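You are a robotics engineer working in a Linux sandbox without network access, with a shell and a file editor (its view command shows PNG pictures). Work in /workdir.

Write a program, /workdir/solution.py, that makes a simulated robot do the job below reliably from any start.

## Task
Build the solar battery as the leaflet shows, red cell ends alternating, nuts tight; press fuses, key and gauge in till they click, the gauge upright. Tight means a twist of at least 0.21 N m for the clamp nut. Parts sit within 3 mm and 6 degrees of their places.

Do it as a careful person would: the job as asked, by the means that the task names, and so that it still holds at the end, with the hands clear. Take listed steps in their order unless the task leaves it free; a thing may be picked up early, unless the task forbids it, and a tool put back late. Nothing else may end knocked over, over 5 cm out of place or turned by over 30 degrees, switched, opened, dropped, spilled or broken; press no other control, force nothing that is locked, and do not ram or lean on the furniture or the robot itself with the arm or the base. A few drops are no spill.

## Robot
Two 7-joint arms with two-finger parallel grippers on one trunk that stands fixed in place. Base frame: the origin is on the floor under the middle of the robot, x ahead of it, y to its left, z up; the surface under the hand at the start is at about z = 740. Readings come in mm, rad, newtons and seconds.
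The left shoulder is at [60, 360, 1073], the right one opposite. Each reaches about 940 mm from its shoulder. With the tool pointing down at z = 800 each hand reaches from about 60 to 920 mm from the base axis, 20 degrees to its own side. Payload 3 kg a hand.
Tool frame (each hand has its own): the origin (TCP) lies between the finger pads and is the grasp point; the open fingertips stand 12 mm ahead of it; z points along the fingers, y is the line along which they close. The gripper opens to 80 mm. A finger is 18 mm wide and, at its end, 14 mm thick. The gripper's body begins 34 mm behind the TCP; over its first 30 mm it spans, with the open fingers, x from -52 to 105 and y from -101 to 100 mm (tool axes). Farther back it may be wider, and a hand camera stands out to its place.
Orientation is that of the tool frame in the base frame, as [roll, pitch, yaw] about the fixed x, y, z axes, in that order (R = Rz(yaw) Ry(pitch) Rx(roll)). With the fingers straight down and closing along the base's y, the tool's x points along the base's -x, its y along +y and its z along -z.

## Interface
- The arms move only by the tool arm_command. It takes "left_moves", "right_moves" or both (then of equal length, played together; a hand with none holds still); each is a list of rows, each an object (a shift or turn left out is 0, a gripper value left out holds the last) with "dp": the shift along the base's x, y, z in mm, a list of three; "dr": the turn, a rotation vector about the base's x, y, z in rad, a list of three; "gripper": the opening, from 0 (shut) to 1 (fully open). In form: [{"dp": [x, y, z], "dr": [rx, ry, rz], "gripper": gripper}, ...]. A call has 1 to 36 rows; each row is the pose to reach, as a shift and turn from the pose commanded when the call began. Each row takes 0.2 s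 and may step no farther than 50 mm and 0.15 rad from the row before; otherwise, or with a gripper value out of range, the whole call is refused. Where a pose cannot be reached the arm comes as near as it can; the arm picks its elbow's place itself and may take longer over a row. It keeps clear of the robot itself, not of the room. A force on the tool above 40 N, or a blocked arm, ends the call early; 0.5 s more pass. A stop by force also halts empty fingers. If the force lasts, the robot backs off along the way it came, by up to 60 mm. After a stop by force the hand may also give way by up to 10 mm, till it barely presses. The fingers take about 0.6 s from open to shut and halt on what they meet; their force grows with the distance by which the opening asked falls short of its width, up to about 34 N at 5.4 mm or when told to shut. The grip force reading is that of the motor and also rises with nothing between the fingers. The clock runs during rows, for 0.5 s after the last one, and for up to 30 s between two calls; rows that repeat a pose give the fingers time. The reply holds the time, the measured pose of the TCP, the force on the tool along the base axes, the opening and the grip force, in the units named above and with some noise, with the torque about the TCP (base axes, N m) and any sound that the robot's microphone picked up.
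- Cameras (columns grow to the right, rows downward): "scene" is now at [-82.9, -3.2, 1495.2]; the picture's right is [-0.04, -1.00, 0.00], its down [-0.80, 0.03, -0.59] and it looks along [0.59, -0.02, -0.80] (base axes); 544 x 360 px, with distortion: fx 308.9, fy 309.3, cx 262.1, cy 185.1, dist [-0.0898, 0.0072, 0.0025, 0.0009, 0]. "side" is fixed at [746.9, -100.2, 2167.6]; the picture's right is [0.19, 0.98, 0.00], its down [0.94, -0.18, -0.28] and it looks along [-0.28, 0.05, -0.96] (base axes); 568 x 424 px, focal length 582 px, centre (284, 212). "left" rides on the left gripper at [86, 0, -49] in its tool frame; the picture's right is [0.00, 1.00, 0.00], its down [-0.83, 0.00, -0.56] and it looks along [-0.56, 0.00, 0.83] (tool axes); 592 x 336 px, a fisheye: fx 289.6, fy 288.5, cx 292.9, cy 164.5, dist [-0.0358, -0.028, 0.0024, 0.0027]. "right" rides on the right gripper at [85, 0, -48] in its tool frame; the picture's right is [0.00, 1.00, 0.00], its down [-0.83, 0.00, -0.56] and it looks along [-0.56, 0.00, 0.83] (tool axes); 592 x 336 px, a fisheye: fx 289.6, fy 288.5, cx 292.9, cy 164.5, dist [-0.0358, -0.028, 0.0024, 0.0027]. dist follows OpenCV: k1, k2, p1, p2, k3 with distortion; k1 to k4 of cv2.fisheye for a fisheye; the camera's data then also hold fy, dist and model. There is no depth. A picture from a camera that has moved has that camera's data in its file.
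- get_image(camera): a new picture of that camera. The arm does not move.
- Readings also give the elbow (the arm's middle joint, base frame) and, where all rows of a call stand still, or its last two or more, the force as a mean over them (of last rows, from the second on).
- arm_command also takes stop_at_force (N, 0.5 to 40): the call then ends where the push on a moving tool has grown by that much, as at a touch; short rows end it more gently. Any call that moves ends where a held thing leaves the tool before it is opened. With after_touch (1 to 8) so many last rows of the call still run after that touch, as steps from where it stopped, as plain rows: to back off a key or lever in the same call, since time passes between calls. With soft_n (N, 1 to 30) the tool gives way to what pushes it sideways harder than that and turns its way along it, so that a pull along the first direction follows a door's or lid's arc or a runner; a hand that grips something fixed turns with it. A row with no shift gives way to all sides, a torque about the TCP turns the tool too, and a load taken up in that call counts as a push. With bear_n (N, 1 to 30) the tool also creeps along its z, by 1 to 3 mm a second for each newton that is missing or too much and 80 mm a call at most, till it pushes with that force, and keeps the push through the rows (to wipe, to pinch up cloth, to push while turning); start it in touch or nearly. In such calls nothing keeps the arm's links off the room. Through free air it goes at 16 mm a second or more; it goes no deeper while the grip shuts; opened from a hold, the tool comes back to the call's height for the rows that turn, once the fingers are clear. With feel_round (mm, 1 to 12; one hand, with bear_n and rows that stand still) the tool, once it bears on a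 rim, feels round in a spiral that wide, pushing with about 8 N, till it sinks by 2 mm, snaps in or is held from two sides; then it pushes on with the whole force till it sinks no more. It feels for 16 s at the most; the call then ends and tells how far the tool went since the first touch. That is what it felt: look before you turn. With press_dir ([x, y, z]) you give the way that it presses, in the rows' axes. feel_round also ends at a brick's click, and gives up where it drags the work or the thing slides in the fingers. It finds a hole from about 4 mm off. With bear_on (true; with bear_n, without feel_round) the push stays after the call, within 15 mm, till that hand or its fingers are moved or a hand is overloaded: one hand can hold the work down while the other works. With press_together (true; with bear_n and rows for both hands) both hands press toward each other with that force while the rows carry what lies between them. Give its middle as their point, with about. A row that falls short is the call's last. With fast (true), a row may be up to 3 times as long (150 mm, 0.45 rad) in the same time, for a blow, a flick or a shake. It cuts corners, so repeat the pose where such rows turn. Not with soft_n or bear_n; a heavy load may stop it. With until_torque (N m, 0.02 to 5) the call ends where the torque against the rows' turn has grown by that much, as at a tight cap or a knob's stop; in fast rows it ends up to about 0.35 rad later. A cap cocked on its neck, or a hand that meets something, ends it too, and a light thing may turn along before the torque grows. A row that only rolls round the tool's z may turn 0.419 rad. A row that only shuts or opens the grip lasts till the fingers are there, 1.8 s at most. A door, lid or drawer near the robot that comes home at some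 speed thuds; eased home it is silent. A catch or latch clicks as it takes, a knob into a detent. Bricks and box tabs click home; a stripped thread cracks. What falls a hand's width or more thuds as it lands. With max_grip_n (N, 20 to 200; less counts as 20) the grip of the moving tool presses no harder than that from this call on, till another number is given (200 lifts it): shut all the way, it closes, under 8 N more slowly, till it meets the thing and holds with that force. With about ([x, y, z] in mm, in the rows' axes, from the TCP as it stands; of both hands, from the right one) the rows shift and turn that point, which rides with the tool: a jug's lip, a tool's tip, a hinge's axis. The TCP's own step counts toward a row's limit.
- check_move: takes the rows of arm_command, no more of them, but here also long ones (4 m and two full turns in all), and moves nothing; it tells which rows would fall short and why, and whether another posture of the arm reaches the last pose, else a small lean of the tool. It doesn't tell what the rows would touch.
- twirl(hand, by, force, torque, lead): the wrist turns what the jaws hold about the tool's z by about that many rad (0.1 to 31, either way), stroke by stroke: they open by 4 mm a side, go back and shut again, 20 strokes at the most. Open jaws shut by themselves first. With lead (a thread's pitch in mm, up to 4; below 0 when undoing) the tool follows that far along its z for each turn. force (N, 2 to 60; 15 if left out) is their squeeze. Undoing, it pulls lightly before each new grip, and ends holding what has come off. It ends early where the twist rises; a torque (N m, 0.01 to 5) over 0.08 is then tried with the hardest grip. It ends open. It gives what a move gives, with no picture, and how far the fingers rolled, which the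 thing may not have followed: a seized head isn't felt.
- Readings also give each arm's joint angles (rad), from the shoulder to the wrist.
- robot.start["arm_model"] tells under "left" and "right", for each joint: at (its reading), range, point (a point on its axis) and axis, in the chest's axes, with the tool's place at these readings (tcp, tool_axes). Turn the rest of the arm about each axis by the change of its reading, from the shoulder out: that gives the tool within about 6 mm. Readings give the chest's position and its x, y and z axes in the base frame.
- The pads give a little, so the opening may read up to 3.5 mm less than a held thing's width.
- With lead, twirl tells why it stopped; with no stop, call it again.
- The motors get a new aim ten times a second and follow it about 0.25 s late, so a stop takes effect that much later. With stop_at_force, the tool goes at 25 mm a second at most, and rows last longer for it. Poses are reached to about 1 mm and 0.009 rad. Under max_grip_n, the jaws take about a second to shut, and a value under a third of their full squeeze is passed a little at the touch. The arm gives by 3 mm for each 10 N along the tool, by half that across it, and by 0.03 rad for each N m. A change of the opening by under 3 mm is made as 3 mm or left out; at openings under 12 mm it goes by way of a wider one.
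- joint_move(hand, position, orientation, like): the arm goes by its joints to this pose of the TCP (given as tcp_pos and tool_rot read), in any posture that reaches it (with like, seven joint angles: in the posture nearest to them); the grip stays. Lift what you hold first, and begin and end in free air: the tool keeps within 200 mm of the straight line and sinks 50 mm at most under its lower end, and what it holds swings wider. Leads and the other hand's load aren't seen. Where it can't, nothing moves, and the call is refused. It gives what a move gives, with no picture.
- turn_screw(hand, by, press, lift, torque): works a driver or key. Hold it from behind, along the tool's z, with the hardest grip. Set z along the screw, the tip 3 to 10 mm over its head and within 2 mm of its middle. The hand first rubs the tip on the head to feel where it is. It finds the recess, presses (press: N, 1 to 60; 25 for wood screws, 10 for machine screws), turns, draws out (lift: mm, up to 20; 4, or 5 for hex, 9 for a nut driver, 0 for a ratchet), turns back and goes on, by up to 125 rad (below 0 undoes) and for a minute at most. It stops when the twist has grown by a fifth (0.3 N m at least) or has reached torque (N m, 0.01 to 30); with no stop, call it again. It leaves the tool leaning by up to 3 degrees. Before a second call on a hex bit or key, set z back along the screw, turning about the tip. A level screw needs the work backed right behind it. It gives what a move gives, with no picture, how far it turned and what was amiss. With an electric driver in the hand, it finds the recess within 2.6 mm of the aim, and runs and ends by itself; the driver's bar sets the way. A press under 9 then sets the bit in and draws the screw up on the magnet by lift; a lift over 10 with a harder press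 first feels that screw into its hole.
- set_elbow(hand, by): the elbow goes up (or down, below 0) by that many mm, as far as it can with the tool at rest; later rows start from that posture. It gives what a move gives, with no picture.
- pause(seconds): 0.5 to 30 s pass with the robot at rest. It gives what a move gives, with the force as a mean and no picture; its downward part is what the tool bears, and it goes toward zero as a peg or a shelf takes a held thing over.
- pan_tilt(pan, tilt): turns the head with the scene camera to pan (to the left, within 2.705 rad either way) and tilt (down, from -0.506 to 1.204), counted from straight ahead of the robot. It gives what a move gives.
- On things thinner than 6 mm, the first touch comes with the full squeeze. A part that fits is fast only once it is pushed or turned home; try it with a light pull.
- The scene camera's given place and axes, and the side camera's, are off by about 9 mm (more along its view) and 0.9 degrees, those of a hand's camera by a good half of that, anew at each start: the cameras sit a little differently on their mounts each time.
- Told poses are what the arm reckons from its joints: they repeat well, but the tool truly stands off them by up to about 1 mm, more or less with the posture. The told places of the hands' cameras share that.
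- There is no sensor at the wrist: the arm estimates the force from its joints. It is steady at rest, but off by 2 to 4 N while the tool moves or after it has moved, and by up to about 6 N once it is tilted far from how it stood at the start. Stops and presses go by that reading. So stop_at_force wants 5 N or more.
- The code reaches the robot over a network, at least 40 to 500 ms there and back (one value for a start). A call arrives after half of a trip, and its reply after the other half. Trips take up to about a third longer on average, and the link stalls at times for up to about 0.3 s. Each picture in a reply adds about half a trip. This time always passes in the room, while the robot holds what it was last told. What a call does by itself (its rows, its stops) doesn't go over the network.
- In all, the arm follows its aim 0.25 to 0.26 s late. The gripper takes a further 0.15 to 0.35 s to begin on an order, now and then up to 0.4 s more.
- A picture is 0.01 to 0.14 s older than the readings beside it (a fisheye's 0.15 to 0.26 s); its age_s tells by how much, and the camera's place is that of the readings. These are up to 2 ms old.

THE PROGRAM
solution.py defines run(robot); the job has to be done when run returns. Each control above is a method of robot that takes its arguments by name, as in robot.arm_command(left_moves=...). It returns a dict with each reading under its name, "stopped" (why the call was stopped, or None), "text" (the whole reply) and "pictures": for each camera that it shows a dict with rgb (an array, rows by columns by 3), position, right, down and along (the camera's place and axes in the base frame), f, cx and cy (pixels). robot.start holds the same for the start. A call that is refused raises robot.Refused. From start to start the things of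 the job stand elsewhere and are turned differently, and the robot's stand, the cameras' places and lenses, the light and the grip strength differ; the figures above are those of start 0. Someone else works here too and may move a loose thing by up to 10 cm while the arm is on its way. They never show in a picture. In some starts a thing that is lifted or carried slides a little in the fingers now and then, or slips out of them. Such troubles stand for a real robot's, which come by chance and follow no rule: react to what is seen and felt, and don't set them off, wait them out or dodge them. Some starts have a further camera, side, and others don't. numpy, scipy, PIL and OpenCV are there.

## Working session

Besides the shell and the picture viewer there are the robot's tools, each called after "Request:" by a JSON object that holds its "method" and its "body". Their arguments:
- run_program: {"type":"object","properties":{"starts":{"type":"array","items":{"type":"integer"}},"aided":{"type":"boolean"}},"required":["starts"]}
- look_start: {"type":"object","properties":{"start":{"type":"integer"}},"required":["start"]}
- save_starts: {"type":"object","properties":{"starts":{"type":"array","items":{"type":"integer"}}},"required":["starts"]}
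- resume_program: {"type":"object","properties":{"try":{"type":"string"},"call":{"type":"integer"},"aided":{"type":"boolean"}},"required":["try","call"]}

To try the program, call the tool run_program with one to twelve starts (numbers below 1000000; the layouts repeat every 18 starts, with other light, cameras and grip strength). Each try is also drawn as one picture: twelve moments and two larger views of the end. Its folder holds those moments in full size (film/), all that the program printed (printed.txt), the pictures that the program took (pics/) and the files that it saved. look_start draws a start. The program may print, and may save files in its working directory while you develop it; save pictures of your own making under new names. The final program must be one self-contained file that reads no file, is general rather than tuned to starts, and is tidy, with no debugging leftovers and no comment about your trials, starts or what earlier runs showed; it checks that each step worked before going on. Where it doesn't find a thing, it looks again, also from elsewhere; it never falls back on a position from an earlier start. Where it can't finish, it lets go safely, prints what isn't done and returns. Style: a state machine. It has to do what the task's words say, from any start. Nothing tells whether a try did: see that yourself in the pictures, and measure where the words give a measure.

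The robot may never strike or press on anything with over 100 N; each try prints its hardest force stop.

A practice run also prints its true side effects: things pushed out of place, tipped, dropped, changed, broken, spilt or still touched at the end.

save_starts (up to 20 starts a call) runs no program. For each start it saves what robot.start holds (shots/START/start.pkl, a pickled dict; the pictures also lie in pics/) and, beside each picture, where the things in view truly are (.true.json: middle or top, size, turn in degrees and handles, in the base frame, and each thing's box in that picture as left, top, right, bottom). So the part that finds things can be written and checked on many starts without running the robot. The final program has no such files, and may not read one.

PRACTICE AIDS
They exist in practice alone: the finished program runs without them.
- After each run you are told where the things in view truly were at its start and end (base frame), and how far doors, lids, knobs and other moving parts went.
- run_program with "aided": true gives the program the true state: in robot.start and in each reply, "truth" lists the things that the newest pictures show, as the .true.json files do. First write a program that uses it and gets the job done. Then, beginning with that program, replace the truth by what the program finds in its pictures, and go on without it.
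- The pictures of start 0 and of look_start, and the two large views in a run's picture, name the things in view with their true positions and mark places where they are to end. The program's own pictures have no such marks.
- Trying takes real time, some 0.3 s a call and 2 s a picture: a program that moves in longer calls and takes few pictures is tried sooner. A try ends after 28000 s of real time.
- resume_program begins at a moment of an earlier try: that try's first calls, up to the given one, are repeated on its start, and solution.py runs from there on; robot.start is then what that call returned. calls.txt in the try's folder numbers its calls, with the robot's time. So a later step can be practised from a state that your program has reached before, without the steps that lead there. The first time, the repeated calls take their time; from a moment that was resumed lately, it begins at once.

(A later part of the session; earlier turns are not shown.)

View /workdir/tmp/a.png

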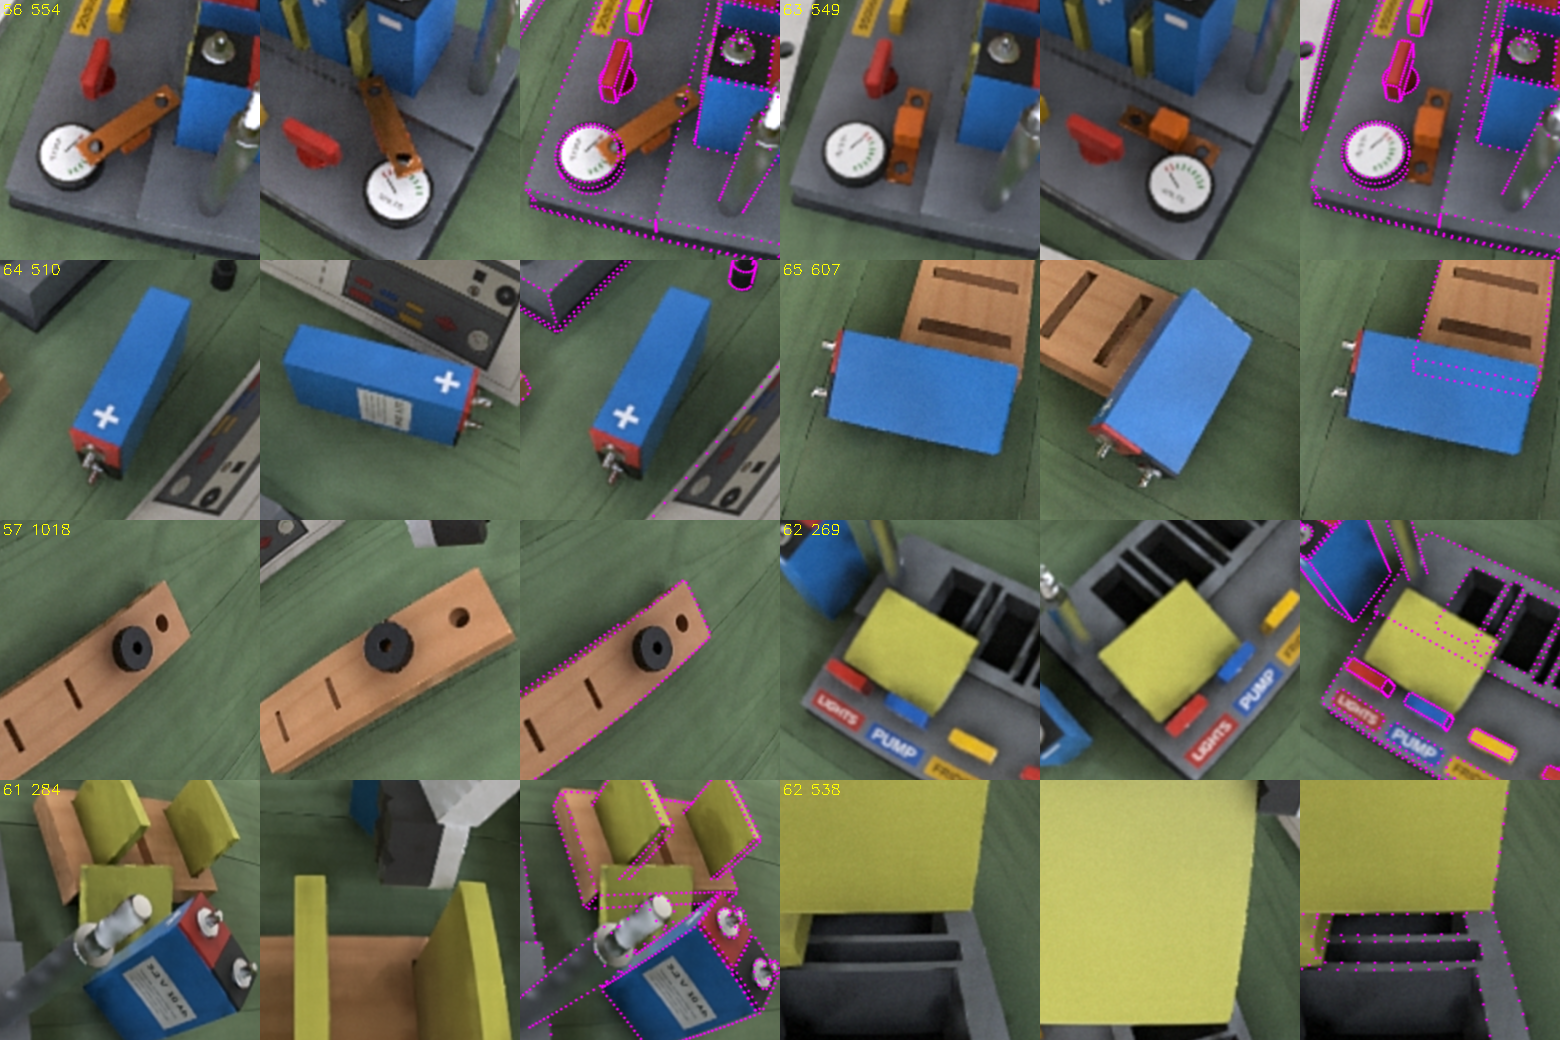

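```bash
cd /workdir && wc -l src/*.py && cat src/a_geometry.py src/b_models.py
```

```text
   105 src/a_geometry.py
   329 src/b_models.py
    58 src/c_hand.py
   403 src/d_vision.py
   164 src/e_arm.py
    68 src/f_room.py
   278 src/g_finder.py
   136 src/h_motion.py
   267 src/i_plan.py
   450 src/j_job.py
  2258 total
"""Builds the solar battery of the leaflet with two arms and their hand cameras.

Every thing is known by a model of boxes and cylinders. Colour finds a thing, its edges give its pose, and the same
models keep the hands clear. A state machine takes the parts in the leaflet's order and checks each one.
Lengths are in mm, angles in rad; a pose is a 4 x 4 matrix in the robot's base frame.
"""
import itertools
import math
from collections import Counter
from contextlib import suppress
from dataclasses import dataclass, field, replace
from functools import cache, cached_property

import cv2
import numpy as np
from scipy import ndimage
from scipy.optimize import least_squares
from scipy.spatial import ConvexHull, cKDTree
from scipy.spatial.transform import Rotation

TABLE_Z = 740.0
PI = math.pi
X, Y, Z = np.eye(3)
DOWN = np.diag([-1.0, 1.0, -1.0])


class Trouble(Exception):
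    """A step did not go as planned; the state machine looks again and tries anew."""


# ---------------------------------------------------------------- geometry

def rot(vector):
    return cv2.Rodrigues(np.asarray(vector, float))[0]


def rotvec(matrix):
    return Rotation.from_matrix(matrix[:3, :3]).as_rotvec()


def pose(place=(0, 0, 0), axes=None):
    T = np.eye(4)
    T[:3, 3] = place
    if axes is not None:
        T[:3, :3] = axes
    return T


def inv(T):
    return pose(-T[:3, :3].T @ T[:3, 3], T[:3, :3].T)


def apply(T, points):
    return np.asarray(points, float) @ T[:3, :3].T + T[:3, 3]


def shifted(T, by):
    return pose(T[:3, 3] + by, T[:3, :3])


def turned(T, by, about):
    R = rot(by)
    return pose(about + R @ (T[:3, 3] - about), R @ T[:3, :3])


def length(v):
    return np.sqrt(np.einsum("...i,...i", v, v))


def unit(v):
    v = np.asarray(v, float)
    return v / np.maximum(length(v), 1e-9)[..., None]


def angle(a, b):
    return math.acos(float(np.clip(unit(a) @ unit(b), -1, 1)))


def wrap(a):
    return (a + PI) % (2 * PI) - PI


def swing(a, b):
    """The smallest turn that takes direction a to direction b."""
    return unit(np.cross(a, b)) * angle(a, b)


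def heading(T):
    return math.atan2(T[1, 0], T[0, 0])


def spread(low, high, step):
    """The middles of the pieces, each about a step long, between low and high."""
    n = max(1, round((high - low) / step))
    return low + (np.arange(n) + 0.5) * (high - low) / n


def fenced(low, high, step):
    """Points at most a step apart from low to high, both included."""
    return np.linspace(low, high, max(1, math.ceil((high - low) / step)) + 1)


def lattice(*axes):
    return np.stack(np.meshgrid(*axes, indexing="ij"), -1).reshape(-1, len(axes))


# ---------------------------------------------------------------- shapes

class Box:
    def __init__(self, x, y, z, colour=None):
        self.low, self.high = np.array([x, y, z], float).T
        self.middle, self.half = (self.low + self.high) / 2, (self.high - self.low) / 2
        self.colour = colour

    def distance(self, points):
        d = np.abs(points - self.middle) - self.half
        return length(np.maximum(d, 0)) + np.minimum(d.max(-1), 0)

    def span(self, start, way):
        """Where the lines start + t * way enter and leave."""
        way = np.where(np.abs(way) < 1e-9, 1e-9, way)
        a, b = (self.low - start) / way, (self.high - start) / way
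        return np.minimum(a, b).max(-1), np.maximum(a, b).min(-1)

    def faces(self, step, spacing=spread):
        """Points on the surface, their normals and the area that each stands for."""
        for k, side in itertools.product(range(3), (-1, 1)):
            if self.half[k] == 0 and side < 0:
                continue
            axes = [spacing(lo, hi, step) for lo, hi in zip(self.low, self.high)]
            axes[k] = [self.middle[k] + side * self.half[k]]
            points = lattice(*axes)
            area = 4 * np.prod(np.delete(self.half, k))
            if area > 0:
                yield points, np.tile(np.eye(3)[k] * side, (len(points), 1)), area / len(points)

    def edges(self, step):
        """Points on the edges, their tangents and the normals of the two faces that meet there."""
        flat = self.half[2] == 0
        for k, si, sj in itertools.product(range(3), (-1, 1), (-1, 1)):
            i, j = [n for n in range(3) if n != k]
            if self.half[k] < 1.5 or (flat and sj < 0):
                continue
            along = spread(self.low[k] + 0.7, self.high[k] - 0.7, step)
            points = np.tile(self.middle, (len(along), 1))
            points[:, k] = along
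            points[:, i] += si * self.half[i]
            points[:, j] += sj * self.half[j]
            e = np.eye(3)
            yield [points] + [np.tile(v, (len(along), 1)) for v in (e[k], Z if flat else e[i] * si, e[j] * sj)]


class Cylinder:
    """Its axis is along z."""

    def __init__(self, diameter, z, colour=None, at=(0, 0)):
        self.radius, self.colour = diameter / 2, colour
        self.low = np.array([at[0] - self.radius, at[1] - self.radius, z[0]], float)
        self.high = np.array([at[0] + self.radius, at[1] + self.radius, z[1]], float)
        self.middle, self.half = (self.low + self.high) / 2, (self.high - self.low) / 2

    def distance(self, points):
        q = points - self.middle
        d = np.stack([length(q[..., :2]) - self.radius, np.abs(q[..., 2]) - self.half[2]], -1)
        return length(np.maximum(d, 0)) + np.minimum(d.max(-1), 0)

    def span(self, start, way):
        q = start - self.middle
        a = np.maximum(np.sum(way[..., :2] ** 2, -1), 1e-9)
        b = np.sum(q[..., :2] * way[..., :2], -1)
        square = b * b - a * (np.sum(q[..., :2] ** 2, -1) - self.radius ** 2)
        root = np.sqrt(np.maximum(square, 0))
        rise = np.where(np.abs(way[..., 2]) < 1e-9, 1e-9, way[..., 2])
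        lo, hi = (-self.half[2] - q[..., 2]) / rise, (self.half[2] - q[..., 2]) / rise
        enter = np.maximum((-b - root) / a, np.minimum(lo, hi))
        leave = np.minimum((-b + root) / a, np.maximum(lo, hi))
        return enter, np.where(square > 0, leave, -np.inf)

    def ring(self, radius, step):
        a = np.arange(n := max(8, round(2 * PI * radius / step))) * 2 * PI / n
        return np.stack([np.cos(a), np.sin(a), 0 * a], -1)

    def faces(self, step, spacing=spread):
        if self.half[2] > 0:
            out, rise = self.ring(self.radius, step), spacing(-self.half[2], self.half[2], step)
            points = (self.middle + out * self.radius + rise[:, None, None] * Z).reshape(-1, 3)
            yield points, np.tile(out, (len(rise), 1)), 4 * PI * self.radius * self.half[2] / len(points)
        disc = lattice(*[spread(-self.radius, self.radius, min(step, self.radius))] * 2, [0])
        disc = disc[length(disc) < self.radius]
        for side in (1, -1) if self.half[2] > 0 else (1,):
            normals = np.tile(Z * side, (len(disc), 1))
            yield self.middle + disc + normals * self.half[2], normals, PI * self.radius ** 2 / len(disc)

    def edges(self, step):
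        out = self.ring(self.radius, step)
        for side in (1, -1) if self.half[2] > 0 else (1,):
            cap = np.tile(Z * side, (len(out), 1))
            points = self.middle + out * self.radius + cap * self.half[2]
            yield [points, np.cross(Z, out), out if self.half[2] > 0 else cap, cap]

    def outline(self, eye, step):
        """The two lines along which the mantle is seen edge-on from the eye."""
        toward = (eye - self.middle) * [1, 1, 0]
        rise = spread(0.7 - self.half[2], self.half[2] - 0.7, step)
        if self.half[2] < 1.5 or length(toward) < 1.2 * self.radius:
            return
        for side in (-1, 1):
            out = rot(Z * side * math.acos(self.radius / length(toward))) @ unit(toward)
            yield self.middle + out * self.radius + rise[:, None] * Z, np.tile(Z, (len(rise), 1)), out


def box(sx, sy, z, colour=None, at=(0, 0)):
    return Box((at[0] - sx / 2, at[0] + sx / 2), (at[1] - sy / 2, at[1] + sy / 2), z, colour)


def patch(sx, sy, z, colour, at=(0, 0)):
    return box(sx, sy, (z, z), colour, at)


def spot(diameter, z, colour, at=(0, 0)):
    return Cylinder(diameter, (z, z), colour, at)


@dataclass(eq=False)
class Grip:
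    """A way to hold a part: the tool's pose in the part's frame, and the width between the pads.

    hanging is the part's turn when the fingers come straight down on it. A rough grip may turn the part as it shuts.
    """
    T: np.ndarray
    width: float
    cost: float
    hanging: np.ndarray
    rough: bool = False

    @property
    def approach(self):
        return -self.hanging[2]


def grips(tips, closing, approach, width, leans=(), cost=0.0, turns=2):
    """The fingers come along approach till their tips reach a point, at each of the turns about that line and
    leaning either way about the line along which they close."""
    found = []
    for k, lean in itertools.product(range(turns), (0, *leans, *-np.array(leans))):
        y = rot(approach * 2 * PI * k / turns) @ closing
        z = rot(y * lean) @ approach
        pad = np.array(tips) - approach * (9 * math.cos(lean) + 8.5 * abs(math.sin(lean)))
        found.append(Grip(pose(pad - 3 * z, np.array([np.cross(y, z), y, z]).T), width, cost + 6 * abs(lean),
                          DOWN @ [np.cross(y, approach), y, approach]))
    return found


def flank_grips(depth, z, closing, width, leans, cost=0.0):
    """The fingers come from either side at a height, till their tips are that deep past the part's axis."""
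    across = np.cross(closing, Z)
    return [grip for way in (across, -across) for grip in grips(way * depth + Z * z, closing, way, width, leans, cost)]


class Shape:
    """A rigid thing, upright as in the leaflet, with its origin under its middle.

    marks are flat patches and holes on faces that look up. rests are the turns in which it can lie, the usual one
    first. folds is the number of turns about z that leave it alike, 0 for a round thing.
    """

    def __init__(self, name, solids, marks=(), step=2.5, folds=1, rests=((0, 0, 0),), grips=()):
        self.name, self.solids, self.marks, self.step = name, solids, marks, step
        self.folds, self.rests, self.grips = folds, [rot(r) for r in rests], grips
        self.low, self.high = np.min([s.low for s in solids], 0), np.max([s.high for s in solids], 0)
        self.middle, self.radius = (self.low + self.high) / 2, length(self.high - self.low) / 2
        self.colour = max(solids, key=lambda s: np.prod(s.half)).colour
        self.wires = [(s.colour, np.vstack([p for p, _, _ in s.faces(12, fenced)])) for s in (*solids, *marks)]
        self.hull = np.vstack([p for s in solids for p, _, _ in s.faces(max(4, step), fenced)])
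        self.hull = self.hull[self.distance(self.hull) > -0.1]

        edges = [np.vstack(c) for c in zip(*(e for s in (*solids, *marks) for e in s.edges(step)))]
        bare = self.distance(edges[0] + 0.3 * (edges[2] + edges[3])) > 0.1
        self.edge, self.tangent, self.face_a, self.face_b = (c[bare] for c in edges)

        skin = []
        for solid in (*solids, *marks):
            for points, normals, area in solid.faces(1.2 * step):
                keep = self.distance(points + 0.3 * normals) > 0.1
                for mark in marks[marks.index(solid) + 1:] if solid in marks else marks:
                    keep &= mark.distance(points) > 0.05
                if solid.colour and keep.any():
                    n = keep.sum()
                    skin.append((points[keep], normals[keep], np.full(n, area), np.full(n, COLOURS.index(solid.colour))))
        self.skin, self.normal, self.area, self.paint = (np.concatenate(c) for c in zip(*skin))

    def distance(self, points):
        return np.min([s.distance(points) for s in self.solids], 0)

    def hides(self, points, eye):
        """Which points (in the shape's frame) it hides from the eye."""
        way, hidden = eye - points, np.zeros(len(points), bool)
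        for solid in self.solids:
            enter, leave = solid.span(points, way)
            hidden |= (leave > np.maximum(enter, 0)) & (enter < 1)
        return hidden

    def contours(self, eye):
        """The points on edges and outlines that the eye sees, and their tangents, in the shape's frame."""
        look = unit(eye - self.edge)
        a, b = np.sum(look * self.face_a, 1), np.sum(look * self.face_b, 1)
        facing = np.maximum(a, b) > 0.12
        points, tangents = [self.edge[facing]], [self.tangent[facing]]
        lifted = [(self.edge + 0.3 * (self.face_a + self.face_b))[facing]]
        for solid in self.solids:
            if isinstance(solid, Cylinder):
                for line, along, out in solid.outline(eye, self.step):
                    points.append(line)
                    tangents.append(along)
                    lifted.append(line + 0.3 * out)
        seen = ~self.hides(np.vstack(lifted), eye)
        return np.vstack(points)[seen], np.vstack(tangents)[seen]


# ---------------------------------------------------------------- the things of the job

COLOURS = ["table", "red", "orange", "yellow", "lime", "blue", "wood", "black", "grey", "white", "brass", "metal"]

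DECK, FLOOR, SHOULDER, ROD_TOP = 32.0, 8.0, 135.0, 162.0
SOCKET_X = -80.0
FUSE_Y = {"red": 98.0, "blue": 52.0, "yellow": 6.0}
KEY_Y, GAUGE_Y = -46.0, -100.0
POCKET_Y, SLOT_Y, ROD_Y = (66.0, 22.0, -22.0, -66.0), (44.0, 0.0, -44.0), (110.0, -110.0)
POST_X, WASHER_TOP, PITCH = 15.0, 107.0, 1.25
RACK_FLOOR, RACK_Y = 5.0, (45.0, 0.0, -45.0)

CASE = Shape("case", [
    Box((-113, -37), (-125, 125), (5, DECK), "grey"), Box((-37, 37), (-125, 125), (5, 40), "grey"),
    Box((-116, 40), (-128, 128), (0, 5)),
    *[Cylinder(14, (40, SHOULDER), at=(0, y)) for y in ROD_Y],
    *[Cylinder(8, (SHOULDER, ROD_TOP), at=(0, y)) for y in ROD_Y]], [
    *[patch(53.6, 28.6, 40, "black", (0, y)) for y in POCKET_Y],
    *[patch(59.4, 9.4, 40, "black", (0, y)) for y in SLOT_Y],
    *[patch(4, 23, DECK, "black", (SOCKET_X, y)) for y in FUSE_Y.values()],
    *[patch(13, 40, DECK, colour, (SOCKET_X - 23, y)) for colour, y in FUSE_Y.items()],
    spot(12.8, DECK, "black", (SOCKET_X, KEY_Y)), spot(30.8, DECK, "black", (SOCKET_X, GAUGE_Y))], step=5)
BLOCK = Shape("wooden block", [box(50, 200, (0, 22), "wood")], step=5, folds=2)
RACK = Shape("rack", [box(80, 140, (0, 20), "wood")], step=5, folds=2)
FULL_RACK = Shape(
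    "full rack", [*RACK.solids, *[box(58, 8, (20, RACK_FLOOR + 75), "lime", (0, y)) for y in RACK_Y]], step=5, folds=2)
LEAFLET = Shape("leaflet", [box(300, 420, (0, 4), "metal")], step=10, rests=[(0, -PI / 3, 0)])

LEANS = (0.15, 0.3, 0.45)
UPRIGHT, UPSIDE_DOWN, ON_X, ON_Y = np.array([(0, 0, 0), (PI, 0, 0), (0, PI / 2, 0), (PI / 2, 0, 0)])
FUSES = {colour: Shape(
    colour + " fuse", [box(8.8, 28.8, (12.5, 34), colour), *[box(1, 8.2, (0, 12.5), "metal", (0, y)) for y in (-7, 7)]],
    step=2, folds=2, rests=[ON_X, UPRIGHT, UPSIDE_DOWN, ON_Y],
    grips=[*grips((0, 0, 18), X, -Z, 9, LEANS), *grips((0, 0, 23), Y, -Z, 29, LEANS, 6), *grips((0, 0, 28), X, Z, 9, LEANS),
           *[grip for z, cost in ((12, 1.5), (15, 0.7), (18, 0), (24, 0.5)) for grip in flank_grips(3, z, Y, 29, LEANS, cost)]])
    for colour in FUSE_Y}
KEY = Shape(
    "key", [box(8.6, 32.8, (20, 37.5), "red"), Cylinder(22, (15.5, 19), "red"), Cylinder(12, (0, 15.5), "red")],
    step=2, folds=2, rests=[(0, 1.89, 0), UPRIGHT, UPSIDE_DOWN, ON_Y],
    grips=[*grips((0, 0, 22.5), X, -Z, 9, LEANS), *grips((0, 0, 14), X, Z, 12, LEANS), *flank_grips(6, 3.5, X, 12, LEANS, 3),
           *[grip for z, depth, cost in ((21, 7.5, 1), (24, 6.5, 0.5), (27, 5.5, 0), (24, 4, 2))
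             for grip in flank_grips(depth, z, Y, 34, (0.15, 0.32, 0.5), cost)]])
GAUGE = Shape(
    "gauge", [Cylinder(37.8, (14.3, 25), "black"), Cylinder(27.6, (0, 14.3), "black"), Cylinder(32.2, (25, 26.5), "white")],
    folds=0, rests=[UPRIGHT, UPSIDE_DOWN, ON_X],
    grips=[*grips((0, 0, 16.5), Y, -Z, 38, LEANS[:2], turns=16), *grips((0, 0, 11), Y, Z, 28, LEANS[:2], turns=4),
           *flank_grips(9, 2.5, Y, 28, LEANS), *flank_grips(9, 24, Y, 38, LEANS)])
INSULATOR = Shape(
    "insulating plate", [box(58, 8, (0, 75), "lime")], step=4, folds=2, rests=[UPRIGHT, ON_Y, ON_X],
    grips=[*grips((0, 0, 56), X, -Z, 58, LEANS),
           *[grip for x in (0, -18, 18) for grip in grips((x, 0, 56), Y, -Z, 8, LEANS, 1 + abs(x) / 9)],
           *flank_grips(2.5, 37, X, 58, LEANS), *flank_grips(-6, 37, Y, 8, LEANS)])
CELL_TOP = [box(26, 27, (102, 105), "red", (-13, 0)), box(26, 27, (102, 105), "black", (13, 0)),
            *[Cylinder(14, (105, WASHER_TOP), "metal", (x, 0)) for x in (-POST_X, POST_X)],
            *[Cylinder(6, (WASHER_TOP, 117), "metal", (x, 0)) for x in (-POST_X, POST_X)]]
CELL_HEAD = Shape("cell's head", [box(52, 27, (0, 102)), *CELL_TOP], step=1.5)
CELL = Shape(
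    "cell", [box(52, 27, (0, 102), "blue"), *CELL_TOP], step=3.5, rests=[UPRIGHT, ON_Y, -ON_Y, ON_X, -ON_X],
    grips=[*grips((0, 0, 84), X, -Z, 52, LEANS),
           *[grip for x in (0, -12, 12) for grip in grips((x, 0, 86), Y, -Z, 27, LEANS, 1 + abs(x) / 3)],
           *flank_grips(9, 52, X, 52, LEANS), *flank_grips(3, 52, Y, 27, LEANS)])
LINK = Shape(
    "link", [box(14.8, 17.8, (3, 18.5), "orange"), box(14.6, 61.5, (0, 3), "orange")],
    [spot(8.2, 3, None, (0, y)) for y in (-22, 22)], step=2, folds=2, rests=[UPRIGHT, ON_X, UPSIDE_DOWN],
    grips=[*grips((0, 0, 5), X, -Z, 15, LEANS), *grips((0, 0, 5), Y, -Z, 18, LEANS, 3), *grips((0, 0, 7), Y, Z, 61.5, LEANS),
           *flank_grips(6, 1.5, Y, 61.5, LEANS), *flank_grips(6, 13, Y, 18, LEANS[:2])])
TERMINALS = {colour: Shape(
    colour + " terminal", [Cylinder(17.4, (0, 20), colour), Cylinder(12, (20, 36.5), colour), Cylinder(8, (36.5, 42), "brass")],
    step=2, folds=0, rests=[UPRIGHT, ON_X],
    grips=[*grips((0, 0, 23), Y, -Z, 12, LEANS[:2], turns=12), *flank_grips(7.5, 8, Y, 18, LEANS)])
    for colour in ("red", "black")}
PRESSURE_PLATE = Shape(
    "pressure plate", [box(54, 248, (0, 12), "white")],
    [*[spot(9.6, 12, None, (0, y)) for y in ROD_Y], *[spot(15, 12, None, (-POST_X, y)) for y in (66, -66)],
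     patch(16, 16, 12, "red", (8, 66)), patch(16, 16, 12, "black", (8, -66))], step=4,
    grips=[grip for y in (0, -12, 12) for grip in grips((0, y, 1.5), X, -Z, 54, LEANS[:2], abs(y) / 3)])
NUT = Shape(
    "nut", [Cylinder(29.8, (5.5, 17), "black"), Cylinder(17.5, (0, 5.5))], [spot(8.3, 17, "black")],
    step=2, folds=0, rests=[UPRIGHT, UPSIDE_DOWN, ON_X],
    grips=[*grips((0, 0, 5), Y, -Z, 30, turns=12), *grips((0, 0, 15), Y, Z, 30, LEANS[:2], turns=4),
           *flank_grips(6, 10.5, Y, 30, LEANS), *flank_grips(6, 7, Y, 30, LEANS, 1)])


@dataclass(eq=False)
class Thing:
    shape: Shape
    T: np.ndarray
    fitted: bool = False
    quality: float = 0.0

    @property
    def middle(self):
        return apply(self.T, self.shape.middle)

    @property
    def fixed(self):
        return self.fitted or self.shape in (CASE, LEAFLET)

    @property
    def upright(self):
        return self.T[2, 2] > 0.9

    @property
    def upside_down(self):
        return self.T[2, 2] < -0.8

    def hides(self, points, eye):
        way = eye - points
        t = np.clip(np.sum((self.middle - points) * way, 1) / np.sum(way * way, 1), 0, 1)
        near = length(points + t[:, None] * way - self.middle) < self.shape.radius
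        if near.any():
            back = inv(self.T)
            near[near] = self.shape.hides(apply(back, points[near]), apply(back, eye))
        return near
```

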